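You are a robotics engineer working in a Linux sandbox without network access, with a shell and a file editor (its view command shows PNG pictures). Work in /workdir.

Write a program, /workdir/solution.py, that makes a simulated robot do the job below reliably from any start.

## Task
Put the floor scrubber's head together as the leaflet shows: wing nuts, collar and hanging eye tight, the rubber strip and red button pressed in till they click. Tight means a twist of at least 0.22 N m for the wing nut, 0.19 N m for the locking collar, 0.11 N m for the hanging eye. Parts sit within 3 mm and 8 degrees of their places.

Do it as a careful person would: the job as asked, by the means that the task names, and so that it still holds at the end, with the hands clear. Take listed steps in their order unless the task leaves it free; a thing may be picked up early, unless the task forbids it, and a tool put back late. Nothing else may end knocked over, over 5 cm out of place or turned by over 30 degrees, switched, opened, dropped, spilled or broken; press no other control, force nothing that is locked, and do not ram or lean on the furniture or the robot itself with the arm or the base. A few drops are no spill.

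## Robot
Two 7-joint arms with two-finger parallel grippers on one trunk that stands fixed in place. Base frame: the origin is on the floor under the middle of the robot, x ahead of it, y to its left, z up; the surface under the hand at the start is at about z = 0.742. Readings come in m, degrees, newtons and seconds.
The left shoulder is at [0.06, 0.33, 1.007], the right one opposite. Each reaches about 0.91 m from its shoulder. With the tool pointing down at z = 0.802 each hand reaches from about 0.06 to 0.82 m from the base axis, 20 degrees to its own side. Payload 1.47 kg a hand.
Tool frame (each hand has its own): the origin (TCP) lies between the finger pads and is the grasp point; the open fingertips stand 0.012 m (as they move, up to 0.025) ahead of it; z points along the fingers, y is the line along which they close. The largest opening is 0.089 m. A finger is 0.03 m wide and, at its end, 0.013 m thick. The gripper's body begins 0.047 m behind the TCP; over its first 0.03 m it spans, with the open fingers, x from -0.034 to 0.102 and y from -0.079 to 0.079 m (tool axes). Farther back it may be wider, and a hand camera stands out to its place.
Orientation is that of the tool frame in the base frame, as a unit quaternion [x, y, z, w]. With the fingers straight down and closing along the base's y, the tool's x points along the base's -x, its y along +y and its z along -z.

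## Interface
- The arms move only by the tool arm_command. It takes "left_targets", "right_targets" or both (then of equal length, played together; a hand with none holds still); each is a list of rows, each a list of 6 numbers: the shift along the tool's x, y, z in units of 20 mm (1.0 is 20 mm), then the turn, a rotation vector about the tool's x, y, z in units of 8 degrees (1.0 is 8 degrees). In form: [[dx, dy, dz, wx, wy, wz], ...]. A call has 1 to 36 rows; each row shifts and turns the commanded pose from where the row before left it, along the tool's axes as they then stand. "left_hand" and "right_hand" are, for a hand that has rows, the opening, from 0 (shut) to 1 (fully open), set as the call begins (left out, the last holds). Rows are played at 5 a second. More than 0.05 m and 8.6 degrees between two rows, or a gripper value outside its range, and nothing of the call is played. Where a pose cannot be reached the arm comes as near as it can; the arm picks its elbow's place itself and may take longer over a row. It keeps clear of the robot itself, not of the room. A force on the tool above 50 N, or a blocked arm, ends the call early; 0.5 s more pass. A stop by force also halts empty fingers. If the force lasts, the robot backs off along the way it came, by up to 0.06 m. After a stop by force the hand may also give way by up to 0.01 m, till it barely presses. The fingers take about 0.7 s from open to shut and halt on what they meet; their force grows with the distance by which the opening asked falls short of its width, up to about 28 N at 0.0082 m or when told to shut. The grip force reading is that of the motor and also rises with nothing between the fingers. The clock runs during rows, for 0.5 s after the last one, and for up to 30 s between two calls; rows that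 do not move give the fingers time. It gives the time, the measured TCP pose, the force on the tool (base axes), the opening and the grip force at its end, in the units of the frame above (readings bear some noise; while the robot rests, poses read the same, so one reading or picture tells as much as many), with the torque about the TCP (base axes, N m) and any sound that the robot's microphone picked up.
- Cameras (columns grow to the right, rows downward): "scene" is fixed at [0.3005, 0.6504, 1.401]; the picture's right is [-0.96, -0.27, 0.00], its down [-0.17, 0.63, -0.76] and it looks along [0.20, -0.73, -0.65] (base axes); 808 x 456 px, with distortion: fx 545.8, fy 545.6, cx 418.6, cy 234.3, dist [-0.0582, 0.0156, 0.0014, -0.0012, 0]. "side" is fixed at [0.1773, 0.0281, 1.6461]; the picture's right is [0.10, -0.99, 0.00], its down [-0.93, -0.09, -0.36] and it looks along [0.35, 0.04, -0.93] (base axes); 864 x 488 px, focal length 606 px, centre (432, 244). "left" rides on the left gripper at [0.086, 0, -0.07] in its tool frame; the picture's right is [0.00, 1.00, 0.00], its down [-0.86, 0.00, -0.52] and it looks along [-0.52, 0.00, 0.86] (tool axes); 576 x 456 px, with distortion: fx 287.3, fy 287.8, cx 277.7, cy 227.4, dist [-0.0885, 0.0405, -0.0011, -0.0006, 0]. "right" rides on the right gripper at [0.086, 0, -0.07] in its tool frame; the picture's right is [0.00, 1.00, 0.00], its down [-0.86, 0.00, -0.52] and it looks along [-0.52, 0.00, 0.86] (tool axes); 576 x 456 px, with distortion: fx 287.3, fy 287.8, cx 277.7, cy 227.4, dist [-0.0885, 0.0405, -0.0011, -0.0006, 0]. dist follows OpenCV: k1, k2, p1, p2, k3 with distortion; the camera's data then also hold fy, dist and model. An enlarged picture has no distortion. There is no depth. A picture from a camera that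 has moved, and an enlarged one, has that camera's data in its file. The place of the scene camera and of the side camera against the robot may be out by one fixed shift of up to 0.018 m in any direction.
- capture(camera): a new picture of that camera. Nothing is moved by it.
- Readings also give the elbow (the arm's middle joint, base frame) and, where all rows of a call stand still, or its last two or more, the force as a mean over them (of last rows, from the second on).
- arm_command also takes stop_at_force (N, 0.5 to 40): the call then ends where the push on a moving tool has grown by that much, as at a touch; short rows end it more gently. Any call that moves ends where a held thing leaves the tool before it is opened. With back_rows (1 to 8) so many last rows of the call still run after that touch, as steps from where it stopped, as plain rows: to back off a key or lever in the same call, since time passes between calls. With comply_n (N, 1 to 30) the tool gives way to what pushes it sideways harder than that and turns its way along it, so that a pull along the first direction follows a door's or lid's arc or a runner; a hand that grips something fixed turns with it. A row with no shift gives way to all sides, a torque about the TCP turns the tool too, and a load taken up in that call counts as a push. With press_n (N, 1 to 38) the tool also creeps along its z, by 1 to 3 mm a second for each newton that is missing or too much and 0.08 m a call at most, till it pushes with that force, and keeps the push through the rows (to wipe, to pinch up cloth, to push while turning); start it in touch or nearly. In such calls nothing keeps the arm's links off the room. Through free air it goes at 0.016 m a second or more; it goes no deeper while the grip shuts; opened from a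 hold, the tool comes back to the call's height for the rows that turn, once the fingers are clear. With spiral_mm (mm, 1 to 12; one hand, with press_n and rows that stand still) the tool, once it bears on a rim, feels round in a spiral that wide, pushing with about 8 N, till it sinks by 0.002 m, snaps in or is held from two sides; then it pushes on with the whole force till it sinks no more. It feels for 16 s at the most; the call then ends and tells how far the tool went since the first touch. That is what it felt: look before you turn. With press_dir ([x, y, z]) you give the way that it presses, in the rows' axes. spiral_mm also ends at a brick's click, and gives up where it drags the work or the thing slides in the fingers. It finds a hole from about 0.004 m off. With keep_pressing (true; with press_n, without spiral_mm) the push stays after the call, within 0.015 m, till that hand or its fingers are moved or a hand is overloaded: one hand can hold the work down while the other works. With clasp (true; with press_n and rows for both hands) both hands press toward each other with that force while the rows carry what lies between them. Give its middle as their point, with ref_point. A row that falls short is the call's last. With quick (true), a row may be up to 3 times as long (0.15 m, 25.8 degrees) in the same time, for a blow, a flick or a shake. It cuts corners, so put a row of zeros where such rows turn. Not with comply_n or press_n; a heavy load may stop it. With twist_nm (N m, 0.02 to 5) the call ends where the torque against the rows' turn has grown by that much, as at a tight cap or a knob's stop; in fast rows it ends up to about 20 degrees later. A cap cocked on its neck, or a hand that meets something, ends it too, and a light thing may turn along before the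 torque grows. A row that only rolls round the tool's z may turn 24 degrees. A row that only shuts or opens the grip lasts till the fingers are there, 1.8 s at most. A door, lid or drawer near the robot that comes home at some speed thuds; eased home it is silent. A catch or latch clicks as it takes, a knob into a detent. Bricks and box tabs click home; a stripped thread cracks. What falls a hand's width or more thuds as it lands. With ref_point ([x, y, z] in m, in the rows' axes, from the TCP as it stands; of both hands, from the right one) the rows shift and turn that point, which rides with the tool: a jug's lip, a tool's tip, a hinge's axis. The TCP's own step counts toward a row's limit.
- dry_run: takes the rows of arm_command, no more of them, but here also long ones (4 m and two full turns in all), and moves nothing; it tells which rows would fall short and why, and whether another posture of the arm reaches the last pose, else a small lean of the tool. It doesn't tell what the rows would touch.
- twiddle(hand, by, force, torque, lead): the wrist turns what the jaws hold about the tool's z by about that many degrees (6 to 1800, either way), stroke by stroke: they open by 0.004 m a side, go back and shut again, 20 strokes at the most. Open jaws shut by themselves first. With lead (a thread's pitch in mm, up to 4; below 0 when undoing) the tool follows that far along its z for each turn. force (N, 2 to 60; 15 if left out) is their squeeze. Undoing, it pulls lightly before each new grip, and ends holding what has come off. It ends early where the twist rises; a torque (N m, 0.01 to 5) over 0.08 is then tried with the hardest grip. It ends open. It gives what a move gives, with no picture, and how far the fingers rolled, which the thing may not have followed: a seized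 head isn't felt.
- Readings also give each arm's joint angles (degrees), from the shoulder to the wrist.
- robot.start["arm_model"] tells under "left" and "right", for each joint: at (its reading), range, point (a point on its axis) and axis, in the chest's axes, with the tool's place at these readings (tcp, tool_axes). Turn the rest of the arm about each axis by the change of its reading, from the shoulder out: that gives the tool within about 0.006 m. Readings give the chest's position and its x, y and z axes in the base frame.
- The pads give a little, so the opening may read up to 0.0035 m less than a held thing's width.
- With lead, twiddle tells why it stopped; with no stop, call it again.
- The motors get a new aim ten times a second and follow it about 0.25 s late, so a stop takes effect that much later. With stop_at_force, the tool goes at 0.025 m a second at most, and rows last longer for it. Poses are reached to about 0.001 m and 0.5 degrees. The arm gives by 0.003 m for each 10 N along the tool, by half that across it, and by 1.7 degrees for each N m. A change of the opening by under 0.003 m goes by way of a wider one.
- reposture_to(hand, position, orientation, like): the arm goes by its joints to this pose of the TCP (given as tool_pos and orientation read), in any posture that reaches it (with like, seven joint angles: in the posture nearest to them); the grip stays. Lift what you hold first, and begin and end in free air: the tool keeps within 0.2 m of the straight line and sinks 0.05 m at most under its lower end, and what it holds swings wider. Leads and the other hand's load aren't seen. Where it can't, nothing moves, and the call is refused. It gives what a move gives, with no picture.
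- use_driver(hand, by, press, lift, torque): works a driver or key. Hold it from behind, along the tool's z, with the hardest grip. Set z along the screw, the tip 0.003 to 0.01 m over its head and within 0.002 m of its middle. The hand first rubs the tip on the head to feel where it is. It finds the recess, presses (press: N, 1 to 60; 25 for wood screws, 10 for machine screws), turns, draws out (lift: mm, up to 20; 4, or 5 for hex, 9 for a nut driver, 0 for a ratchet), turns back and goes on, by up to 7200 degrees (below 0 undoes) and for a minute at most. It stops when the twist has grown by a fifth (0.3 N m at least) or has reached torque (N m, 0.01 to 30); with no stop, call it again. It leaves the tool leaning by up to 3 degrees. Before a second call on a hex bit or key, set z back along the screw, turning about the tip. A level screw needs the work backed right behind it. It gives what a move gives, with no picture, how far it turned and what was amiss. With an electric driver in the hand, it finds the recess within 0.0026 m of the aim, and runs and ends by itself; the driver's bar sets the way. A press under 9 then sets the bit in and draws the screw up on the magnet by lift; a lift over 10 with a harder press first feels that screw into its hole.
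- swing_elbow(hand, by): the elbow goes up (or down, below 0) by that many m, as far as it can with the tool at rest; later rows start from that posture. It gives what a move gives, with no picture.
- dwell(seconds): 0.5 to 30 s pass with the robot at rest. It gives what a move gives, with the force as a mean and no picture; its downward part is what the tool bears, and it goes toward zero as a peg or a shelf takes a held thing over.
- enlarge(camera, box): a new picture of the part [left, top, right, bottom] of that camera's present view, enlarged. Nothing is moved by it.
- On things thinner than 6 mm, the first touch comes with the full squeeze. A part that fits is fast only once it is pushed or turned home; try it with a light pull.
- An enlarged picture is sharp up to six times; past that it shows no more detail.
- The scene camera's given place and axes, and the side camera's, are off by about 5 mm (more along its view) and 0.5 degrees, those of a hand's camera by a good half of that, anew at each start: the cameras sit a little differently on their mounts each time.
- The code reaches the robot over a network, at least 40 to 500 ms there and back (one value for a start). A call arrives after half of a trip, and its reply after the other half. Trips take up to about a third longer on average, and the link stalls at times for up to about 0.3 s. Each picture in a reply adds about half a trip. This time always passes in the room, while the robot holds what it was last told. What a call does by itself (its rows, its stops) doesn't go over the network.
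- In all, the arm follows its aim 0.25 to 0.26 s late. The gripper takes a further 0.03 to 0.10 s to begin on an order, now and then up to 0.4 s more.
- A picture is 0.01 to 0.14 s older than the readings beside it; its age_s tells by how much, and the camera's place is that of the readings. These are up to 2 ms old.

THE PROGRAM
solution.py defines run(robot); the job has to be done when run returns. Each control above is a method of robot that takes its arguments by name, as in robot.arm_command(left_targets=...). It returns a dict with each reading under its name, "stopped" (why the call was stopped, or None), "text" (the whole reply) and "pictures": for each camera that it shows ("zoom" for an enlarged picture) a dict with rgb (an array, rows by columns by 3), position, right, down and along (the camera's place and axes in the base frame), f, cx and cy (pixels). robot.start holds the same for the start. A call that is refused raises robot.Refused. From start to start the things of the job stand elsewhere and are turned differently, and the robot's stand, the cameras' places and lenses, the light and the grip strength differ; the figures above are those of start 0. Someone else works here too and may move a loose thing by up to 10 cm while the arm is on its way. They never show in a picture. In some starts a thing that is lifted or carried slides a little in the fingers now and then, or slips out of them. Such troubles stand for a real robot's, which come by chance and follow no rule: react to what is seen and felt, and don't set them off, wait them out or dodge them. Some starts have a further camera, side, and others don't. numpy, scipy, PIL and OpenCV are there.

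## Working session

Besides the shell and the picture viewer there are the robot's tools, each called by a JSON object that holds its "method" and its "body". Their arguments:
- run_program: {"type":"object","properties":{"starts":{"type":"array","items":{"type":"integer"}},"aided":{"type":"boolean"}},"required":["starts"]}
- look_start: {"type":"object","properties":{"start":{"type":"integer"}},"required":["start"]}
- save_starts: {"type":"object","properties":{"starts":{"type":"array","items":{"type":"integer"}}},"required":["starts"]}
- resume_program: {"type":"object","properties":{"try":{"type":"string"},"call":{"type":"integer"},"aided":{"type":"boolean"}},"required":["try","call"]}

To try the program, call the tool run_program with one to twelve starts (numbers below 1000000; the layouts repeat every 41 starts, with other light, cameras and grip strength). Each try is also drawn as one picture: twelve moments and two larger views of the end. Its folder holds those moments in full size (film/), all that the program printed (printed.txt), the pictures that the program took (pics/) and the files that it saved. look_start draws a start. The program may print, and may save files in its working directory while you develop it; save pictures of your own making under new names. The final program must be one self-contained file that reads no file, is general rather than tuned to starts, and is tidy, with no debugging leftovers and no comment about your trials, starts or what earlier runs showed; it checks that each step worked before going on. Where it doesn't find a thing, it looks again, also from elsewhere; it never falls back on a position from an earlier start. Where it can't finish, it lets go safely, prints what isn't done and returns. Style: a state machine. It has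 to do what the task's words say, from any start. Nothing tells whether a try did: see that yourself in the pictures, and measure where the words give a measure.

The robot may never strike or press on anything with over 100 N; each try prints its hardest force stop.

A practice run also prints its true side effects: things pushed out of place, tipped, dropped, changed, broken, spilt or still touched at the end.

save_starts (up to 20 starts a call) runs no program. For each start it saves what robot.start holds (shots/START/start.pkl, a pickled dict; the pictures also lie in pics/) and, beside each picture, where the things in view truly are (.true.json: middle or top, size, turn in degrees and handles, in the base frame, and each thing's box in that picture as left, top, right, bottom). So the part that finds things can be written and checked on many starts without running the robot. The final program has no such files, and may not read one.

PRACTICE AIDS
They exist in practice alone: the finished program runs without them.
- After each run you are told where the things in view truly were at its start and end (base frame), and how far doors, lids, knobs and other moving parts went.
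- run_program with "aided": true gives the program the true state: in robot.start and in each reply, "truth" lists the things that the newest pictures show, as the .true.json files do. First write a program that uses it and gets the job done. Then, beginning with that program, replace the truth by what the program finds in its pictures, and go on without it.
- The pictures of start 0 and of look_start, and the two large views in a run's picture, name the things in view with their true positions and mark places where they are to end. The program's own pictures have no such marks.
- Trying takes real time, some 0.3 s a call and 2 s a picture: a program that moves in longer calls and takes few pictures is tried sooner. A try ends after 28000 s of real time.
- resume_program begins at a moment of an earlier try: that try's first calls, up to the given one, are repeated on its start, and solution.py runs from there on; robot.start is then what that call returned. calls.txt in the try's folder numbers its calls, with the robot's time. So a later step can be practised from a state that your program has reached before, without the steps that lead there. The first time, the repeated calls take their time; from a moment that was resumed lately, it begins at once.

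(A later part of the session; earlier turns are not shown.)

```bash
cd /workdir && cat src/p35_search.py src/p50_parts.py src/p55_sight.py
```

```text
# ---------------------------------------------------------------- finding things

DIRECTIONS = 12
ROUND = 0


def resting(shape, R, level):
    """The shape turned by R and at rest on that level, with its middle over the origin."""
    return Pose([*-(R @ shape.centre)[:2], level - (shape.corners @ R[2]).min()], R)


class Kind:
    """What a thing looks like, and the ways in which it can lie: (tilt about its x, period of its yaw)."""

    def __init__(self, name, shape, tone, spread, ways, pixel=1.0):
        self.name, self.shape, self.ways, self.pixel = name, shape, ways, pixel * MM
        self.tone, self.spread = np.float32(tone), np.float32(spread)
        self.round = (0, ROUND) in ways

    def likeness(self, tones):
        return np.exp(-0.5 * (((tones - self.tone) / self.spread) ** 2).sum(-1))

    def stances(self, level):
        step = np.degrees(3.2 * self.pixel / self.shape.radius)
        return [resting(self.shape, turn(Z, yaw) @ turn(X, tilt), level) for tilt, period in self.ways
                for yaw in np.linspace(0, period, int(period / step) + 1, endpoint=False)]

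    def around(self, pose, degrees):
        """The pose, moved over the origin and turned to both sides about the vertical."""
        middle = pose(self.shape.centre)
        count = int(np.radians(degrees) * self.shape.radius / (3 * self.pixel) + 0.9)
        return [pose.turned(turn(Z, yaw), middle).shifted(middle * [-1, -1, 0])
                for yaw in np.linspace(-degrees, degrees, 2 * count + 1) * bool(count)]


class Overhead:
    """A view redrawn from straight above: one layer for each direction of edge, and one for the kind's colour."""

    def __init__(self, view, kind, low, high, level, others):
        self.view, self.low, self.level, self.pixel = view, low, level, kind.pixel
        xs, ys = (np.arange(a, b + 2 * kind.pixel, kind.pixel) for a, b in zip(low, high))
        grid = np.dstack([*np.meshgrid(xs, ys, indexing='ij'), np.full((len(xs), len(ys)), level)])
        pixels = view.project(grid).astype(np.float32)
        free = view.rgb.any(2).astype(np.uint8)
        for shape, pose in [*view.blind, *others]:
            cv2.fillConvexPoly(free, cv2.convexHull(view.project(pose(shape.corners)).astype(np.int32)), 0)
        self.free = cv2.erode(cv2.remap(free, pixels, None, cv2.INTER_NEAREST), np.ones((5, 5)))
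        blur = max(0.5, 0.45 * kind.pixel * view.scale(grid.mean((0, 1))))
        tones = cv2.remap(cv2.GaussianBlur(view.tones(), (0, 0), blur), pixels, None, cv2.INTER_LINEAR)
        gx, gy = (cv2.Scharr(tones * np.float32([1, 2, 2]), -1, dx, 1 - dx, scale=1 / 32) for dx in (0, 1))
        xx, xy, yy = (gx * gx).sum(2), (gx * gy).sum(2), (gy * gy).sum(2)
        layers = []
        for a in np.arange(DIRECTIONS) * np.pi / DIRECTIONS:
            across = np.float32(np.cos(a) ** 2) * xx + np.float32(np.sin(2 * a)) * xy + np.float32(np.sin(a) ** 2) * yy
            clear = across / (across + 0.03 ** 2) * (across / (xx + yy + 1e-9)) ** 4
            clear = cv2.GaussianBlur(clear, (0, 0), 0.7)
            layers.append(clear - 0.6 * cv2.blur(clear, (11, 11)))
        colour = kind.likeness(tones)
        self.coloured = (colour > 0.5) * self.free
        around = cv2.blur(colour, (2 * int(1.2 * kind.shape.radius / kind.pixel) + 1,) * 2)
        self.layers = np.array(layers + [colour - 0.2 - 0.6 * around], np.float32) * self.free

    def cells(self, points):
        """Where the points show in the layers."""
        eye = self.view.camera.p
        return ((eye + (points - eye) * (self.level - eye[2]) / (points - eye)[:, 2:])[:, :2] - self.low) / self.pixel

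    def scores(self, shape, pose, half):
        """How well the shape's edges and its colour match, for each shift of the pose by up to `half` cells."""
        index = shape.facing(pose.inv(self.view.camera.p))
        cells = self.cells(pose(shape.points[index]))
        along = self.cells(pose(shape.points[index] + shape.stretches[index])) - cells
        drawn = np.cumsum(np.linalg.norm(along, axis=1))
        count = 60 + int(600 * shape.radius)
        some = np.searchsorted(drawn, (np.arange(count) + 0.5) / count * drawn[-1])
        cells, along = cells[some], along[some]
        layer = np.round(np.arctan2(along[:, 0], -along[:, 1]) / np.pi * DIRECTIONS).astype(int) % DIRECTIONS
        windows = sliding_window_view(self.layers, (2 * half + 1, 2 * half + 1), (1, 2))
        edge, skin = (np.clip(np.round(c).astype(int) - half, 0, np.array(windows.shape[1:3]) - 1).T
                      for c in (cells, self.cells(pose(shape.skin))))
        return (all_round(windows[layer, edge[0], edge[1]], unit(along), np.ones(count))
                + 0.3 * windows[-1, skin[0], skin[1]].mean(0))


def search(kind, stances, views, low, high, others=(), count=6):
    """The likeliest poses of a kind whose middle lies between two corners, roughly and best first."""
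    shape, low, high = kind.shape, np.asarray(low[:2]), np.asarray(high[:2])
    level = np.mean([stance(shape.points)[:, 2].mean() for stance in stances[:: len(stances) // 5 + 1]])
    margin = shape.radius + 0.03
    sheets = [Overhead(view, kind, low - margin, high + margin, level, others) for view in views]
    widest = min(0.17 * min(view.camera.p[2] - level for view in views) * kind.pixel / MM, 70 * kind.pixel)
    tiles = np.ceil((high - low) / widest).astype(int)
    half = int(((high - low) / tiles).max() / 2 / kind.pixel) + 1
    found = []
    for tile in np.ndindex(*tiles):
        middle = np.r_[low + (np.array(tile) + 0.5) * (high - low) / tiles, 0]
        i, j = np.round((middle[:2] - low + margin) / kind.pixel).astype(int)
        reach = half + int(0.8 * shape.radius / kind.pixel)
        patch = np.s_[max(i - reach, 0):i + reach, max(j - reach, 0):j + reach]
        useful = [sheet for sheet in sheets if sheet.free[patch].mean() > 0.1]
        if sum(sheet.coloured[patch].sum() for sheet in useful) < 40:
            continue
        for stance in stances:
            scores = sum(sheet.scores(shape, stance.shifted(middle), half) for sheet in useful) / max(len(useful), 1.5)
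            best = np.array(np.unravel_index(scores.argmax(), scores.shape))
            found.append((scores.max(), stance.shifted(middle + np.r_[(best - half) * kind.pixel, 0])))
    chosen = []
    for _, pose in sorted(found, key=lambda item: -item[0]):
        if len(chosen) < count and all(np.linalg.norm(pose(shape.centre) - other(shape.centre)) > 0.012
                                       or angle(pose.axis, other.axis) > 30 for other in chosen):
            chosen.append(pose)
    return chosen


def merit(kind, pose, views, others=()):
    """How well edges and colour in the views bear a pose out, from 0 to 1."""
    skin = pose(kind.shape.skin)
    tones = np.concatenate([view.tones_at(skin)[view.sees(skin, others)] for view in views])
    colour = kind.likeness(tones).mean() if len(tones) else 0.0
    return agreement(kind.shape, pose, views, others, 0.35 * MM) * min(1.0, colour / 0.5)


BOARD_KIND = Kind('board', BOARD, (0, 0, 0), (9, 9, 9), [], 2.0)
BLOCK_KIND = Kind('scrubber block', BLOCK, (0.1, 0.05, 0.1), (0.6, 0.12, 0.12), [(0, 360)], 2.5)
PLATE_KIND = Kind('socket plate', PLATE, (-0.4, -0.45, 0.03), (0.7, 0.2, 0.12), [(0, 180), (92.7, 360)], 2.0)
NUT_KIND = Kind('wing nut', NUT, (-0.1, -0.08, -0.14), (0.9, 0.08, 0.08), [(0, 180), (105.5, 360)])
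COLLET_KIND = Kind('collet', COLLET, (0.2, -0.1, -0.13), (0.6, 0.08, 0.08),
                   [(0, ROUND), (73.5, 360), (101.9, 360), (180, ROUND)], 1.2)
COLLAR_KIND = Kind('locking collar', COLLAR, (-0.62, -0.1, -0.16), (0.4, 0.08, 0.09),
                   [(0, ROUND), (90, 360), (180, ROUND)], 1.3)
EYE_KIND = Kind('hanging eye', EYE, (-0.2, 0.1, 0.38), (0.8, 0.13, 0.19), [(0, 180), (98.7, 360)])
BUTTON_KIND = Kind('red button', BUTTON, (-0.3, 0.55, -0.08), (0.7, 0.24, 0.14),
                   [(0, ROUND), (63.4, 360), (90, 360), (180, ROUND)])
STRIP_KIND = Kind('rubber strip', STRIP, (-0.62, -0.09, -0.15), (0.4, 0.08, 0.09), [(0, 180), (90, 360)], 1.8)


# ---------------------------------------------------------------- the leaflet's parts (mm)

# A way of pinching a part: the point between the pads, the tool's axes, the width there,
# how far behind the fingertips and towards the camera the point best lies, and how poor a choice it is.
Pinch = namedtuple('Pinch', 'point axes width depth across cost', defaults=(0, 0))
# A thread's pitch, the twist that is aimed at (N m), and how the part is turned: the fingertips' height on it,
# its width there, and the opening with which the fingers can turn back around it.
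Thread = namedtuple('Thread', 'pitch twist tips width opening')

ANY_TURN, HALF_TURNS = range(0, 360, 15), (0, 180)
ACROSS, ALONG = DOWNWARD, turn(Z, 90) @ DOWNWARD


class Grasp:
    """The tool's frame on a part, leaning about the line along which the fingers close (above 0, camera up)."""

    def __init__(self, pinch, lean, across, depth):
        self.point, self.width = np.array(pinch.point) * MM, pinch.width * MM
        self.opening = self.width + 7 * MM
        R = pinch.axes @ turn(Y, lean)
        self.tool = Pose(self.point - R @ [across * MM, 0, fingertip(self.width) - depth * MM], R)
        self.cost = (pinch.cost + max(lean / 10, -lean / 7) + ((across - pinch.across) / 6) ** 2
                     + 4 * (1 - depth / pinch.depth))


def grasps(pinches, leans=(0, 8, 16, 24, 33, 42, 50, 57)):
    """All grasps that the pinches allow, best first."""
    return sorted((Grasp(pinch, lean, across, depth) for pinch in pinches for lean in {*leans, *np.negative(leans)}
                   for across in (0, 5, -5, 9, -9, 12.5, -12.5) for depth in {pinch.depth, min(pinch.depth, 5), 2.5}),
                  key=lambda grasp: grasp.cost)


def pinches_from_above(shape, pose):
    """The ways in which upright fingers can close on a shape as it lies, without squeezing it out."""
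    pinches = []
    for yaw in range(0, 360, 15):
        axes = pose.R.T @ turn(Z, yaw) @ DOWNWARD
        q = shape.corners @ axes / MM
        ends = [q[side * q[:, 1] > (side * q[:, 1]).max() - 0.5].mean(0) for side in (1, -1)]
        skew = angle(ends[0] - ends[1], Y)
        if skew < 12 and np.ptp(q[:, 1]) < 60:
            pinches.append(Pinch(axes @ np.mean(ends, axis=0), axes, np.ptp(q[:, 1]), 5, cost=skew / 3))
    return pinches


class Part:
    """A part with its place on the block, and how far it has got.

    `heights` are those of its foot over the block's top: where it meets its seat, where it is safely in,
    where it comes to rest, and where it is home. `lying` is its pose while it is loose, and `seated`
    its pose on the block once it is in. It is `engaged` once turning or pressing has begun, and `fast` when that is over.
    """

    def __init__(self, kind, place, heights, pinches, alike=ANY_TURN, seatings=ANY_TURN, base=None, thread=None,
                 pressed_at=()):
        self.kind, self.shape, self.name = kind, kind.shape, kind.name
        self.place, self.base = Pose(np.r_[place, 0] * MM), base
        self.entry, self.enough, self.rest, self.home = np.array(heights) * MM
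        self.alike, self.seatings = alike, seatings
        self.thread, self.pressed_at = thread, [np.array(point) * MM for point in pressed_at]
        self.grasps = grasps(pinches)
        self.lying = self.seated = None
        self.engaged = self.fast = self.done = False

    @property
    def seat(self):
        """The frame under its axis on the block's top, in the block's frame."""
        if self.base:
            return Pose(self.base.seated.p * [1, 1, 0], turn(Z, heading(self.base.seated.R[:, 0])))
        return self.place


def leaflet():
    """The parts in the order of the leaflet."""
    plate = Part(PLATE_KIND, (0, -7), (20.1, 6, 0, 0),
                 [Pinch((0, 0, 32), turn(Z, yaw) @ ACROSS, 31, 12) for yaw in range(0, 180, 30)], HALF_TURNS, HALF_TURNS)
    nuts = [Part(NUT_KIND, stud, (20.1, 16.5, 12, 5),
                 [Pinch((0, 0, 14), ALONG, 33.8, 8), Pinch((0, 0, 17.5), ALONG, 33.4, 3, cost=6),
                  Pinch((0, 0, 15.5), ACROSS, 2.8, 4.5, 5, 4), Pinch((0, 0, 17), ACROSS, 2.8, 3.5, 5, 6)], HALF_TURNS,
                 thread=Thread(1.0, 0.36, 6, 11.8, 40)) for stud in STUDS]
    collet = Part(COLLET_KIND, (0, -7), (44, 39, 35.5, 32), [Pinch((0, 0, 12), ACROSS, 30.4, 3)], base=plate)
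    collar = Part(COLLAR_KIND, (0, -7), (53, 47, 44, 35),
                  [Pinch((0, 0, 11), ACROSS, 39.5, 7), Pinch((0, 0, 17), ACROSS, 39.5, 4, cost=3)], base=plate,
                  thread=Thread(3.0, 0.3, 6, 39.5, 48))
    eye = Part(EYE_KIND, EYE_HOLE, (0, -3.3, -5, -9),
               [Pinch((0, 0, 23.5), ALONG, 25.5, 6.5), Pinch((0, 0, 23.5), ACROSS, 4.6, 6.5, 9, 6)], HALF_TURNS,
               thread=Thread(1.5, 0.21, 17, 4.6, 34))
    button = Part(BUTTON_KIND, BUTTON_HOLE, (0, -5.3, -7.3, -8),
                  [Pinch((0, 0, 13), ACROSS, 17.8, 3.5), Pinch((0, 0, 15.3), ACROSS, 17.8, 2.5, cost=6)],
                  pressed_at=[(0, 0, 18)])
    strip = Part(STRIP_KIND, (0, SLOT_Y), (0, -3, -10, -10),
                 [Pinch((-x, 0, z), turn(Z, yaw) @ ACROSS, 6, 4.5, cost=abs(x - 36) / 4 + (z - 20.5) / 2 + yaw / 90)
                  for x in (36, 43) for z in (20.5, 23.5) for yaw in (0, 180)], HALF_TURNS, HALF_TURNS,
                 pressed_at=[(36, 0, 32), (-36, 0, 32)])
    return [plate, *nuts, collet, collar, eye, button, strip]


STRIP_PITCH, STRIP_ROLL = 6, 10


def strip_by_corner(side, along, aside, height, pitch, roll):
    """The strip over its slot, tipped so that one corner leads; that corner's place is given from its own end place."""
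    corner = np.array([-100, side * 2.9, 0])
    return (Pose((corner + [along, side * aside, height]) * MM, turn(Y, -pitch) @ turn(X, -side * roll))
            @ Pose(-corner * MM))


# ---------------------------------------------------------------- where things are

class Room:
    """The boxes that a hand has to keep clear of."""

    def __init__(self, boxes):
        self.axes = np.float32(np.hstack([frame.R for frame, _, _ in boxes]))
        self.origins = np.float32(np.concatenate([frame.p @ frame.R for frame, _, _ in boxes]))
        self.rounding = np.float32([rounding for _, _, rounding in boxes])[:, None]
        self.cores = np.float32([half - [rounding, rounding, 0] for _, half, rounding in boxes])[..., None]

    def gaps(self, points):
        """The distance of the nearest point from each box."""
        q = np.abs(self.axes.T @ np.float32(points).T - self.origins[:, None]).reshape(len(self.cores), 3, -1)
        q = np.maximum(q - self.cores, 0) ** 2
        return np.sqrt((np.maximum(np.sqrt(q[:, 0] + q[:, 1]) - self.rounding, 0) ** 2 + q[:, 2]).min(1))

    def crowding(self, points):
        """A cost for passing close by things; infinite for a touch."""
        gaps = self.gaps(points)
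        return np.inf if gaps.min() < 0.4 * MM else float(6 * (np.maximum(1 - gaps / (7 * MM), 0) ** 2).sum())


class World:
    """What has been seen of the board, the block and the parts."""

    def __init__(self, arms):
        self.arms, self.parts = arms, leaflet()
        self.board = self.block = None

    def seat(self, part):
        return self.block @ part.seat

    def assembly(self, without=None):
        """The parts on the block, as (shape, pose) pairs."""
        return [(part.shape, self.block @ part.seated) for part in self.parts if part.seated and part is not without]

    def loose(self, without=None):
        return [(part.shape, part.lying) for part in self.parts if part.lying and part is not without]

    def solids(self, without=None):
        """All that can hide something."""
        held = [(arm.load.shape, arm.pose @ arm.load.pose) for arm in self.arms if arm.load]
        return [(BLOCK, self.block)] + self.assembly(without) + self.loose(without) + held

    def assembly_boxes(self, without=None):
        return [piece for shape, pose in self.assembly(without) for piece in moved(shape.boxes, pose)]

    def boxes(self, without=None, block=True):
        """The ground first, then all that stands on it; the block with its parts may be left out."""
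        boxes = moved(GROUND, self.board, -1.5 * MM) + moved(HOLDERS, self.board, 1 * MM)
        boxes += moved(LEAFLETS + OTHER_JOBS, self.board, 4 * MM)
        boxes += [piece for shape, pose in self.loose(without) for piece in moved(shape.boxes, pose, 1.2 * MM)]
        return boxes + moved(BLOCK.boxes, self.block) + self.assembly_boxes(without) if block else boxes

    def room(self, arm, without=None):
        """The room for one arm, with the other hand in it."""
        other = self.arms[arm is self.arms[0]]
        return Room(self.boxes(without) + moved(hand_boxes(other.width), other.pose, 3 * MM))


# ---------------------------------------------------------------- telling where things are from the views

def best_fit(kind, starts, views, leeway, others=()):
    """Of the fits from these first guesses the one that the views bear out best, as (merit, pose)."""
    poses = [fit(kind.shape, fit(kind.shape, start, views, leeway, COARSE, others), views, leeway, FINE, others)
             for start in starts]
    return max(((merit(kind, pose, views, others), pose) for pose in poses), key=lambda found: found[0],
               default=(0.0, None))


def find_level(kind, guess, views, reach, degrees, others=()):
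    """A thing that stays level and is within some reach and turn of a guess, as (merit, pose)."""
    middle = guess(kind.shape.centre)
    starts = search(kind, kind.around(guess, degrees), views, middle - reach, middle + reach, others, 2)
    return best_fit(kind, [guess] + starts, views, LEVEL, others)


def settle(kind, start, views, others):
    """A loose part, fitted in all ways and then laid exactly as it can rest, if it is that nearly; as (merit, pose)."""
    shape = kind.shape
    pose = fit(shape, start, views, UPRIGHT, (1.5, 1.0), others)
    pose = fit(shape, pose, views, FREE, (1.5,) + FINE, others)
    tilt = angle(pose.axis, Z)
    up = min((turn(X, side * way)[2] for way, _ in kind.ways for side in (1, -1)), key=lambda v: angle(v, pose.R[2]))
    if kind.round and 20 < tilt < 160:
        up = unit(pose.R[2] * [1, 1, 0])
        way = np.radians(min((way for way, _ in kind.ways), key=lambda way: abs(way - tilt)))
        up = up * np.sin(way) + Z * np.cos(way)
    found = [pose]
    if angle(up, pose.R[2]) < 9:
        rested = pose.turned(swing(pose.R @ up, Z), pose(shape.centre))
        found.insert(0, fit(shape, rested, views, UPRIGHT, FINE[1:], others))
    merits = [merit(kind, pose, views, others) for pose in found]
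    k = int(merits[-1] > 1.08 * merits[0])
    return merits[k], found[k]


def tipped_over(kind, pose, views, others, trust=1.0):
    """The best fit from a pose tipped to all sides, as (merit, pose)."""
    starts = [pose.turned(turn(pose.R @ turn(Z, yaw)[0], 18), pose(kind.shape.centre)) for yaw in range(0, 360, 60)]
    quality, pose = max((settle(kind, start, views, others) for start in starts), key=lambda found: found[0])
    return trust * quality, pose


def find_part(kind, guess, views, others):
    """A loose part at or near a guess, however it lies, as (merit, pose)."""
    middle, foot = guess(kind.shape.centre), guess(kind.shape.corners)[:, 2].min()
    stances = kind.stances(foot if foot > BOARD_LEVEL + 0.02 else BOARD_LEVEL)
    starts = [guess] + search(kind, stances, views, middle - 0.02, middle + 0.02, others, 4)
    quality, pose = max((settle(kind, start, views, others) for start in starts), key=lambda found: found[0])
    if quality < 0.55:
        return max((quality, pose), tipped_over(kind, pose, views, others), key=lambda found: found[0])
    return quality, pose


def candidates(world, kind, views, on_block):
    """Where parts of a kind may lie, on the bench or also on the block, as (merit, pose) pairs."""
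    others = [(BLOCK, world.block)] + world.assembly()
    if kind is STRIP_KIND:
        in_clips = find_level(kind, world.board @ CLIPS, views, 0.012, 2, others)
        if in_clips[0] > 0.12:
            return [in_clips]
    starts = search(kind, kind.stances(BOARD_LEVEL), views, world.board((-0.12, -0.335, 0)),
                    world.board((0.105, 0.385, 0)), others, 14)
    if on_block:
        corners = world.block(BLOCK.corners)
        starts += search(kind, kind.stances(BLOCK_LEVEL + 2 * MM), views, corners.min(0), corners.max(0), (), 6)
    found = []
    for start in starts:
        showing = [view for view in views if view.sees(start(kind.shape.skin), others).mean() > 0.3]
        if showing:
            found.append(settle(kind, start, showing, others))
    return found


def sort_out(world, views, doubted, dropped=None):
    """Gives each part that is still loose its likeliest place; two things cannot be in the same place."""
    wanted = [part for part in world.parts if not part.seated]
    found = []
    for kind in dict.fromkeys(part.kind for part in wanted):
        for quality, pose in candidates(world, kind, views, kind is dropped):
            doubts = sum(k is kind and np.linalg.norm(pose(kind.shape.centre) - place) < 0.015 for k, place in doubted)
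            found.append((quality * 0.6 ** doubts, kind, pose))
    for part in wanted:
        part.lying = None
    for quality, kind, pose in sorted(found, key=lambda item: -item[0]):
        vacant = [part for part in wanted if part.kind is kind and not part.lying]
        taken = Room(world.boxes()[len(GROUND):])
        if vacant and quality > 0.1 and np.mean([taken.gaps([point]).min() == 0 for point in pose(kind.shape.skin)]) < 0.3:
            vacant[0].lying = pose
    nuts = [part for part in wanted if part.kind is NUT_KIND and part.lying]
    for part, pose in zip(nuts, sorted((part.lying for part in nuts), key=lambda pose: world.block.inv(pose.p)[0])):
        part.lying = pose


def find_in_hand(kind, pose, pinched, views, others):
    """A held part that is at or near a pose; `pinched` is the tool's frame moved to the point between the pads."""
    shape = kind.shape
    spin = 8 if shape is PLATE else 1.5
    snug = fit(shape, pose, views, (0.3, 0.1, 0.3, 1, 3, spin), FINE, others, pinched)
    quality = agreement(shape, snug, views, others)
    if quality > 0.5 and np.linalg.norm(snug(pose.inv(pinched.p)) - pinched.p) < 0.7 * MM:
        return snug
    slides = [(x, 0, z, 0, 0, 0) for x in (-3, 0, 3) for z in (-3, 0, 3, 7)]
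    turns = [(0, 0, 0, 0, y, 0) for y in (-24, -12, -5, 5, 12, 24)] + [(0, 0, 0, 0, 0, z * spin) for z in (-1.5, 1.5)]
    starts = [pinched @ Pose().nudged(np.r_[step[:3] * MM, np.radians(step[3:])]) @ pinched.inv @ pose
              for step in np.array(slides + turns)]
    loose = [fit(shape, start, views, (1.5, 0.15, 2, 2, 8, spin), (2.0,) + FINE[:-1], others, pinched) for start in starts]
    best = max(loose, key=lambda found: agreement(shape, found, views, others))
    return best if agreement(shape, best, views, others) > max(quality + 0.04, 0.3) else snug


def find_seated(world, part, views):
    """A part in its seat, as (merit, pose on the block)."""
    heights = np.linspace(part.home, part.enough, int((part.enough - part.home) / (4 * MM)) + 2)
    yaws = (0,) if part.kind.round or part.seatings is HALF_TURNS else range(0, 180, 20)
    guesses = [world.block @ Pose(part.seat.p + height * Z, part.seated.R).spun(yaw) for height in heights for yaw in yaws]
    others, spin = world.solids(part), 15 if len(yaws) > 1 else 1
    rough = [fit(part.shape, guess, views, (0.3, 0.3, 3, 0, 0, spin), (2.0, 1.0), others) for guess in guesses]
    best = max(rough, key=lambda pose: agreement(part.shape, pose, views, others, 0.4 * MM))
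    best = fit(part.shape, best, views, (0.7, 0.7, 2, 2, 2, spin), FINE, others)
    quality = merit(part.kind, best, views, others)
    if quality < 0.4 and not part.engaged and part.shape is not STRIP:
        quality, best = max([(quality, best), tipped_over(part.kind, best, views, others, 0.8)], key=lambda found: found[0])
    return quality, world.block.inv @ best
```

```bash
cd /workdir && cat src/p60_plan.py; cat build.py; cat devrun.py; cat q.py; cat lv.py; cat ed.py
```

```text
# ---------------------------------------------------------------- choosing how to do things

HOVER, BACKSTROKE_LIFT = 0.035, 0.006

# `start` is the turn of the part about its axis under which the grasp holds, and an outward tilt of the hand.
Carry = namedtuple('Carry', 'cost arm grasp start goal')
# A part's end pose, poses through which it passes, and the side on which it leads into a seat (None if it is no seat).
Goal = namedtuple('Goal', 'pose passes side')
Screwing = namedtuple('Screwing', 'cost worker holder hold opening axis last_spin')


def lifted(tool, height):
    """The tool raised along its pads, so that the fingers slide off what lies between them."""
    closing = tool.R[:, 1]
    return tool.shifted(height * unit(Z - closing[2] * closing))


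def easiest(arm, room, grasp, choices):
    """Of (cost, label, frames of the tool) the one with the least strain and crowding, as (cost, label)."""
    costs = [cost + max(arm.strain(tool, HOVER) + 8 * abs(tool.R[2, 1]) for tool in tools) for cost, _, tools in choices]
    best, dots = (np.inf, None), hand_dots(round(grasp.width, 3), round(grasp.opening, 3))
    for k in np.argsort(costs):
        _, label, tools = choices[k]
        if costs[k] >= best[0] - 0.2:
            break
        best = min(best, (costs[k] + max(room.crowding(tool(dots)) for tool in tools), label), key=lambda b: b[0])
    return best


def seat_goals(part):
    """The ways in which the part can go into its seat, in the block's frame."""
    seats = [part.seat.spun(yaw) for yaw in part.seatings]
    deep = Pose((part.enough - 1 * MM) * Z)
    if part.shape is STRIP:
        return [Goal(seat, [seat @ deep, seat @ strip_by_corner(side, 4, 0, -1, STRIP_PITCH, STRIP_ROLL)], side)
                for seat in seats for side in (1, -1)]
    return [Goal(seat, [seat @ deep], 0) for seat in seats]


def picking_frame(arm, lying, grasp, start):
    yaw, tilt = start
    pose = lying.spun(yaw)
    tool, point = pose @ grasp.tool, pose(grasp.point)
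    return tool.turned(swing(-Z, arm.leaning(point, tilt)), point) if tilt else tool


def carries(world, lying, part, choice, turns, goals, frame, placings):
    """Ways of taking a part that lies so to one of the goals in a frame, with a choice of grasps; easiest first.

    `placings` keeps what has been worked out about these goals.
    """
    room, ready = Room(world.boxes(without=part)), []
    starts = list(itertools.product(turns, (0, 4) if turns is HALF_TURNS else (0,)))
    for grasp, arm in itertools.product(choice, world.arms):
        while ready and ready[0][0] + ready[0][-1].grasp.cost < 2 * grasp.cost + 2:
            yield heapq.heappop(ready)[-1]
        if placings.get((arm, grasp), (0,))[0] == np.inf:
            continue
        picking, start = easiest(arm, room, grasp, [(start[1] / 2, start, [picking_frame(arm, lying, grasp, start)])
                                                    for start in starts])
        if picking == np.inf:
            continue
        if (arm, grasp) not in placings:
            placings[arm, grasp] = easiest(arm, room, grasp, [(0, goal, [frame @ pose @ grasp.tool for pose in goal.passes])
                                                              for goal in goals])
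        placing, goal = placings[arm, grasp]
        cost = grasp.cost + picking + placing
        if cost < np.inf:
            heapq.heappush(ready, (cost, id(grasp), arm.side, Carry(cost, arm, grasp, start, goal)))
    while ready:
        yield heapq.heappop(ready)[-1]


def carries_to_seat(world, part, lying=None, placings=None):
    return carries(world, lying or part.lying, part, part.grasps, part.alike, seat_goals(part), world.block,
                   {} if placings is None else placings)


def stopovers(world, part):
    """Poses on free patches of the board in which the part could be set down, the most upright first."""
    room = Room(world.boxes(without=part)[len(GROUND):])
    spots = [world.board((x, y, 0)) for x in (-0.075, -0.055, -0.035, 0.0) for y in np.arange(-0.2, 0.21, 0.02)]
    freedom = [min(room.gaps([spot + 5 * MM * Z]).min() - part.shape.radius, 0.03) - 0.03 * abs(spot[1]) - 0.1 * spot[0]
               for spot in spots]
    chosen = []
    for k in np.argsort(freedom)[::-1]:
        if len(chosen) < 3 and all(np.linalg.norm(spots[k] - spot) > 0.05 for spot in chosen):
            chosen.append(spots[k])
    now = angle(part.lying.axis, Z)
    tilts = [way for way, _ in part.kind.ways if way < now + 25 and (way or now < 45 or part.shape is not EYE)]
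    poses = [resting(part.shape, turn(Z, yaw) @ turn(X, tilt), BOARD_LEVEL).shifted(spot * [1, 1, 0])
             for tilt in tilts for spot in chosen for yaw in (-90, -45, -135)[:1 if part.kind.round and not tilt else 3]]
    return [pose for pose in poses if room.gaps(pose(part.shape.dots)).min() > 4 * MM]


def detours(world, part):
    """Ways of taking the part to a stopover: to those from which it can reach its seat first, then to any other."""
    from_above = grasps(pinches_from_above(part.shape, part.lying), (0, 16, 33))
    onward, others = {}, []

    def ways_to(pose):
        goals = [Goal(pose.spun(yaw), [pose.spun(yaw)], None) for yaw in part.alike]
        ways = [carry for choice, turns in ((part.grasps, part.alike), (from_above, [0]))
                for carry in itertools.islice(carries(world, part.lying, part, choice, turns, goals, Pose(), {}), 2)]
        return sorted(ways, key=lambda carry: carry.cost)

    for pose in stopovers(world, part):
        if next(carries_to_seat(world, part, pose, onward), None):
            yield from ways_to(pose)
        else:
            others.append(pose)
    for pose in others:
        yield from ways_to(pose)


def elbow_room(world, part):
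    """A place for the block a little further from the part, and the cost of taking the part to its seat then."""
    away = -np.sign(world.block.inv(part.lying(part.shape.centre))[1]) * world.block.R[:, 1]
    trial = copy.copy(world)
    trial.block = world.block.shifted(0.02 * away)
    dots = trial.block(BLOCK.dots[BLOCK.dots[:, 2] < 0])
    if Room(world.boxes(block=False)[len(GROUND):]).gaps(dots).min() < 4 * MM:
        return None, np.inf
    carry = next(carries_to_seat(trial, part), None)
    return trial.block, carry.cost if carry else np.inf


def holds(world, arm):
    """How the arm can steady the block by the end on its own side: (cost, frame on the block, opening), easiest first."""
    end = Pose().spun(0 if arm.sign * world.block.R[1, 0] > 0 else 180)
    room, options = Room(world.boxes(block=False) + world.assembly_boxes()), []
    for x, z, lean, opening in itertools.product((122, 130, 112), (-2, 5, 11), (50, 57, 40), (0.072, 0.066)):
        hold = end @ Pose((x * MM, 0, z * MM), turn(Y, lean) @ DOWNWARD)
        tool = world.block @ hold
        cost = arm.strain(tool, HOVER) + abs(x - 122) / 10 + (z + 2) / 5 + abs(lean - 50) / 10 + (opening < 0.07)
        options.append((cost + room.crowding(tool(hand_dots(opening))), hold, opening))
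    return sorted((option for option in options if option[0] < np.inf), key=lambda option: option[0])


def turning_frame(arm, part, foot, spin, axis):
    """The tool with its fingertips on the axis of a threaded part whose foot is at that point."""
    return arm.frame(foot + part.thread.tips * MM * Z - fingertip(part.thread.width * MM) * axis, spin, axis)


def screwings(world, part):
    """Ways of turning a part by half turns with one hand while the other steadies the block, easiest first."""
    foot, opened = world.seat(part)(part.home * Z), hand_dots(part.thread.opening * MM)
    dots = np.r_[hand_dots(part.thread.width * MM), opened - BACKSTROKE_LIFT * Z]
    spins, options = np.arange(-145, 146, 10), []
    for worker, holder in (world.arms, world.arms[::-1]):
        for holding, hold, opening in holds(world, holder)[:4]:
            if np.linalg.norm(hold.p - part.seat.p) < 0.1:
                continue
            room = Room(world.boxes(without=part) + moved(hand_boxes(0.058), world.block @ hold, 5 * MM))
            for lean in (0, 3, 6, 9, 12):
                axis = worker.leaning(foot, lean)
                tools = [turning_frame(worker, part, foot, spin, axis) for spin in spins]
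                costs = [worker.strain(tool, HOVER) for tool in tools]
                costs = [cost + room.crowding(tool(dots)) if cost < np.inf else cost for cost, tool in zip(costs, tools)]
                strokes = sliding_window_view(costs, 19).max(1) + [room.crowding(tool(opened)) for tool in tools[18:]]
                options.append(Screwing(holding + strokes.min() + lean / 2, worker, holder, hold, opening, axis,
                                        spins[strokes.argmin()]))
    return sorted((option for option in options if option.cost < np.inf), key=lambda option: option.cost)


def pressings(world, part, point):
    """Frames in which shut fingers can press on a point of a seated part, easiest first."""
    spot, options = (world.block @ part.seated)(point), []
    room = Room(world.boxes(without=part))
    for arm, spin, lean in itertools.product(world.arms, range(-135, 136, 15), (0, 8, 16, 24)):
        axis = arm.leaning(spot, lean)
        tool = arm.frame(spot - fingertip(0) * axis, spin, axis)
        cost = arm.strain(tool, HOVER) + lean / 4 + 3 * np.linalg.norm(spot - arm.aim.p)
        if cost < np.inf:
            options.append((cost + room.crowding(tool(hand_dots(0.0)) - 2 * MM * Z), arm, tool))
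    return sorted((option for option in options if option[0] < np.inf), key=lambda option: option[0])


def viewpoint(world, arms, points, without=None, seen=(), distance=0.07, spins=range(-135, 136, 15)):
    """The arm and frame from which the points show best, from another side than from the places in `seen`."""
    middle, options = points.mean(0), []
    for arm, spin, lean, further in itertools.product(arms, spins, (0, 15, 30), (0, 0.03, 0.06)):
        R = arm.frame(middle, spin, arm.leaning(middle, lean)).R
        tool = Pose(middle - R @ [0.012, 0, distance + further], R)
        sight = tool(arm.mount.p) - middle
        cost = (arm.strain(tool) + lean / 15 + further / 0.02 + max(0, angle(sight, Z) - 38) / 6
                + abs(spin - arm.spin(arm.aim)) / 120 + 3 * np.linalg.norm(tool.p - arm.aim.p)
                + sum(max(0, 42 - angle(sight, eye - middle)) / 4 for eye in seen))
        options.append((cost, arm, tool))
    room, solids, best = Room(world.boxes()), world.solids(without), (np.inf, None, None)
    for cost, arm, tool in sorted(options, key=lambda option: option[0]):
        if cost >= best[0]:
            break
        if room.gaps(tool(arm.dots(LOOKING_OPENING))).min() > 15 * MM:
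            eye = tool(arm.mount.p)
            hidden = np.any([shape.hides(pose.inv(eye), pose.inv(points)) for shape, pose in solids], axis=0)
            best = min(best, (cost + 12 * hidden.mean(), arm, tool), key=lambda option: option[0])
    if best[0] == np.inf:
        raise Setback('no hand can get a close view', lost=True)
    return best[1:]


def clear_way(world, arm, goal, opening=None, without=None):
    """Frames that lead up, across and down to the goal, as low as keeps the hand clear of everything."""
    if not world.board:
        return arm.route(goal)
    room, dots = world.room(arm, without), np.r_[arm.dots(), arm.dots(opening)]
    needed = min(15 * MM, *(0.7 * room.gaps(end(dots)).min() for end in (arm.aim, goal)))
    far = np.linalg.norm((goal.p - arm.aim.p)[:2]) > 0.03
    for level in np.arange(0.85 if far else 0.8, 1.15, 0.02):
        ends = [arm.drawn_in(end.shifted(max(level - end.p[2], 0) * Z)) for end in (arm.aim, goal)]
        frames = arm.route(*ends, goal)
        steps = (a.towards(b, share) for a, b in zip((arm.aim, *frames), frames)
                 for share in np.linspace(0, 1, len(rows_between(a, b, 0.015)) + 1)[1:])
        if all(room.gaps(tool(dots)).min() >= needed for tool in steps):
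            return frames
    raise Setback(f'the {arm.side} hand has no clear way', lost=True)
"""build.py [dev 'args']: writes solution.py (single file), or the dev wrapper"""
import sys,glob
if len(sys.argv)>1:
    open('/workdir/solution.py','w').write("import sys; sys.path.insert(0,'/workdir')\nfrom devrun import *\ndef run(robot): devrun(robot,%s)\n"%(sys.argv[2] if len(sys.argv)>2 else ''))
else:
    open('/workdir/solution.py','w').write(''.join(open(f).read() for f in sorted(glob.glob('/workdir/src/p*.py'))))
"""development wrapper: logs states, fits and forces"""
import sys,os,time,traceback
import dev
from dev import *
LOG=[]; NS=vars(dev)
def pack(v): return dict(raw=cv2.imencode('.jpg',v.rgb,[1,93])[1],f=v.f,centre=v.centre,tool=(v.tool.p,v.tool.R),mount=(v.mount.p,v.mount.R),wood=v.wood,blind=[(p.p,p.R) for _,p in v.blind])
SH={id(NS[n]):n for n in('BLOCK','PLATE','NUT','COLLET','COLLAR','EYE','BUTTON','STRIP','BOARD')}
CUR={}
def note(tag,shape,pose,views,others,guess=None,**k):
    LOG.append(dict(tag=tag,t=CUR['job'].arms[0].readings['t'],shape=SH[id(shape)],pose=(pose.p,pose.R),guess=guess and (guess.p,guess.R),views=[pack(v) for v in views if v.size[0]<700],others=[(SH[id(s)],p.p,p.R) for s,p in others],**k))
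    return len(LOG)-1
def rel(a,b):
    d=a.inv@b; return f"d{d.p*1000} r{Rotation.from_matrix(d.R).as_rotvec(degrees=True)}"
def terr(name,pose,shape):
    T=[t for t in CUR['job'].arms[0].readings.get('truth',[]) if t['name']==name.replace('red','colour')]
    if not T: return ''
    t=min(T,key=lambda t:np.linalg.norm(pose(shape.centre)-t['centre'])); return f"err{(pose(shape.centre)-t['centre'])*1000} tt{t['tilt']}"
def hook(name,after):
    f=NS[name]
    if hasattr(f,'hooked'): return
    def g(*a,**k):
        r=f(*a,**k); after(r,*a,**k); return r
    g.hooked=1; NS[name]=g
def P(*a): print('     ',*a,flush=True)
hook('find_part',lambda r,kind,guess,views,others:P('part #%d'%note('part',kind.shape,r[1],views,others,guess),'q%.2f'%r[0],pstr(r[1]),terr(kind.name,r[1],kind.shape)))
hook('find_level',lambda r,kind,guess,views,reach,deg,others=():P(SH[id(kind.shape)],'#%d'%note('level',kind.shape,r[1],views,others,guess),'q%.2f'%r[0],'moved',(guess.inv@r[1]).p[:2]*1000,'%.2f'%heading((guess.inv@r[1]).R[:,0])))
hook('find_in_hand',lambda r,kind,pose,pinched,views,others:P('hand #%d'%note('hand',kind.shape,r,views,others,pose,pinched=(pinched.p,pinched.R)),'q%.2f'%agreement(kind.shape,r,views,others),rel(pinched,r@pose.inv@pinched),terr(kind.name,r,kind.shape)))
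hook('find_seated',lambda r,world,part,views:P('seated #%d'%note('seated',part.shape,world.block@r[1],views,world.solids(part)),'q%.2f'%r[0],pstr(part.seat.inv@r[1]),terr(part.name,world.block@r[1],part.shape)))
hook('calibrate',lambda r,shape,start,guesses,views:P('mount',rel(NOM,r[1]),[round(agreement(shape,r[0],[v]),2) for v in views],note('cal',shape,r[0],views,[])))
hook('sort_out',lambda r,world,*a:[P(p.name,pstr(p.lying),terr(p.name,p.lying,p.shape)) if p.lying else P(p.name,'NOT FOUND') for p in world.parts if not p.seated])
_feel,_twist,_grip,_call,_follow=Arm.feel,Arm.twist,Arm.grip,Arm.call,Arm.can_follow
def feel(s,goal,force,step=MM):
    r=_feel(s,goal,force,step); j=CUR['job']
    P('feel',force,'TOUCH' if r else 'free','off',(s.pose.p-goal.p)*1000,'F',s.read('ft_force'),('held '+pstr(j.held_pose(s))) if s.load and j.way.goal.side is not None else ''); return r
def twist(s,n):
    r=_twist(s,n)
    if n>1: P('twist %.3f spin %.0f w %.1f'%(r,s.spin(s.pose),s.width*1000),'F',s.read('ft_force'))
    return r
def call(s,control,**k):
    j0=s.read('joint angles'); t0=time.time(); r=_call(s,control,**k); CUR['calls']+=1; CUR['sim']=CUR.get('sim',0)+time.time()-t0
    if control in('reposture_to','swing_elbow'): P(control,s.side,j0[:3],s.read('joint angles')[:3])
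    x=[l for l in r['text'].split('\n') if 'heard' in l or 'reach' in l]
    if x or (r.get('stopped') and 'as much as' not in r['stopped']): P('!!',s.side,control,(r.get('stopped') or '')[:150],[l[:200] for l in x])
    return r
def follow(s,*g):
    r=_follow(s,*g); CUR['calls']+=1
    if not r: P('dry run failed')
    return r
def grip(s,o):
    r=_grip(s,o)
    if o==0 and CUR['state']!='screw': P('grip w %.1f'%(r*1000),'ff',s.read('finger_force'))
    elif o==0: CUR['ws'].append(round(r*1000,1))
    return r
Arm.feel,Arm.twist,Arm.call,Arm.can_follow,Arm.grip=feel,twist,call,follow,grip
def wrap_state(name):
    f=getattr(Job,name)
    def g(self):
        CUR['state']=name; CUR['ws']=[]
        print(f"[{self.arms[0].readings['t']:.0f}s real {time.time()-CUR['t0']:.0f} sim {CUR.get('sim',0):.0f} c{CUR['calls']}] {name.upper()} {self.part.name}",flush=True)
        if name=='pick':
            w=self.way; g_=w.grasp; T=picking_frame(w.arm,self.part.lying,g_,w.start)
            P(w.arm.side,'cost %.1f'%w.cost,'w%.1f'%(g_.width*1000),'point in tool',g_.tool.inv(g_.point)*1000,'lean %.0f'%(angle(g_.tool.axis,-Z)*np.sign(g_.tool.R[2,0])),'picklean %.0f spin %.0f'%(angle(T.axis,-Z),w.arm.spin(T)),w.start,'side',w.goal.side)
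        try: return f(self)
        except Setback:
            for a in self.arms: P(a.side,'j',a.read('joint angles'),'p',a.pose.p*1000,'aimgap %.1f'%(a.pose.gap(a.aim)[0]*1000),'F',a.read('ft_force'))
            raise
        finally:
            if CUR['ws']: P('widths',CUR['ws'])
    setattr(Job,name,g)
for s in State: wrap_state(s.value)
def devrun(robot,only=None,setup=None):
    LOG.clear(); j=Job(robot); CUR.update(job=j,t0=time.time(),calls=0)
    if only is not None:
        for i,p in enumerate(j.world.parts): p.done=i not in only
    if setup: setup(j)
    try: j.run()
    except Exception: traceback.print_exc(file=sys.stdout)
    pickle.dump(LOG,open('log.pkl','wb'))
"""q.py RUN [starts]: digest of a dev run"""
import sys,glob,re
import numpy as np
for d in sorted(glob.glob(f'/workdir/runs/{sys.argv[1]}_start*'),key=lambda d:int(d.split('start')[1])):
    if sys.argv[2:] and d.split('start')[1] not in sys.argv[2:]: continue
    L=open(d+'/printed.txt').read().split('\n'); print('==',d.split('/')[-1]); st=''; hops=0; tw=[]; shown=False; dry=0
    def out(l):
        global shown
        if not shown: print(st); shown=True
        print('   ',re.sub(r' +',' ',l.strip())[:170])
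    for l in L:
        if l.startswith('['):
            if hops>2: out(f'{hops} touches')
            if tw: out(f'twists {len(tw)}: {tw[-4:]}')
            if dry: out(f'{dry} dry runs failed')
            st=re.sub(r'\[\d+s real (\d+) sim (\d+) ',r'[\1s ',l); hops=dry=0; tw=[]; shown=False
            if re.search('RECOVER|MAKE_ROOM|SET_DOWN|FINISH',l): print(st if 'FINISH' not in l else l); shown=True
            continue
        if not l.startswith(' '):
            if l.strip(): out('>>> '+l)
            continue
        q=re.search(r' q(\d\.\d+)',l); e=re.search(r'err\[(.*?)\]',l)
        if 'INSERT' in st and 'feel 2 TOUCH' in l: hops+=1
        if 'twist ' in l and 'spin' in l: tw.append(float(l.split()[1]))
        elif 'dry run' in l: dry+=1
        elif '!!' in l and 'torque grew' not in l: out(l if 'snap' not in l else 'snap')
        elif 'NOT FOUND' in l or ' j [' in l or 'swing_elbow' in l: out(l)
        elif 'cost' in l and float(re.search(r'cost (\S+)',l)[1])>8: out(l)
        elif q and float(q[1])<(.33 if 'CALIB' not in st else .15): out(l)
        elif e and np.abs(np.array(e[1].split(),float)).max()>(1.6 if 'SORT' not in st else 4): out(l)
        elif 'hand #' in l and (np.abs(np.array(re.search(r'd\[(.*?)\]',l)[1].split(),float)).max()>.8 or np.abs(np.array(re.search(r' r\[(.*?)\]',l)[1].split(),float)).max()>2.5): out(l)
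        elif 'BLOCK' in l and 'CALIB' not in st and np.abs(np.array(re.search(r'\[(.*?)\]',l)[1].split(),float)).max()>3: out(l)
"""lv.py run ids [cols scale] : draw logged fits"""
from dev import *
import dev
def load(run): return pickle.load(open(sorted(glob.glob(f'/workdir/runs/{run}*/log.pkl'))[-1] if '_' not in run else f'/workdir/runs/{run}/log.pkl','rb'))
def views_of(e):
    V=[]
    for l in e['views']:
        v=View(dict(rgb=cv2.imdecode(l['raw'],1),f=l['f'],cx=l['centre'][0]+.5,cy=l['centre'][1]+.5),Pose(*l['tool']),Pose(*l['mount']),l['wood']); v.blind=[(FINGER,Pose(*b)) for b in l['blind']]; V.append(v)
    return V
def others_of(e): return [(getattr(dev,n),Pose(p,R)) for n,p,R in e['others']]
if __name__=='__main__':
    ims=[];lab=[]
    for spec in sys.argv[1].split('+'):
        run,ids=spec.split(':'); L=load(run)
        for i in ids.split(','):
            i,*ks=i.split('.'); e=L[int(i)]
            for k,v in enumerate(views_of(e)):
                if ks and str(k) not in ks: continue
                ims.append(draw(v,[(getattr(dev,e['shape']),Pose(*e['pose']))],others_of(e))); lab.append(f"{i}.{k} {e['tag']}")
    sheet(ims,'v/a.png',int(sys.argv[2]) if len(sys.argv)>2 else 4,float(sys.argv[3]) if len(sys.argv)>3 else .6,lab)
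def sub(f,a,b):
    f='/workdir/'+(f if '.' in f else 'src/'+__import__('glob').glob(f'/workdir/src/{f}*.py')[0].split('/')[-1])
    s=open(f).read(); assert s.count(a)==1,(f,a,s.count(a)); open(f,'w').write(s.replace(a,b))
```

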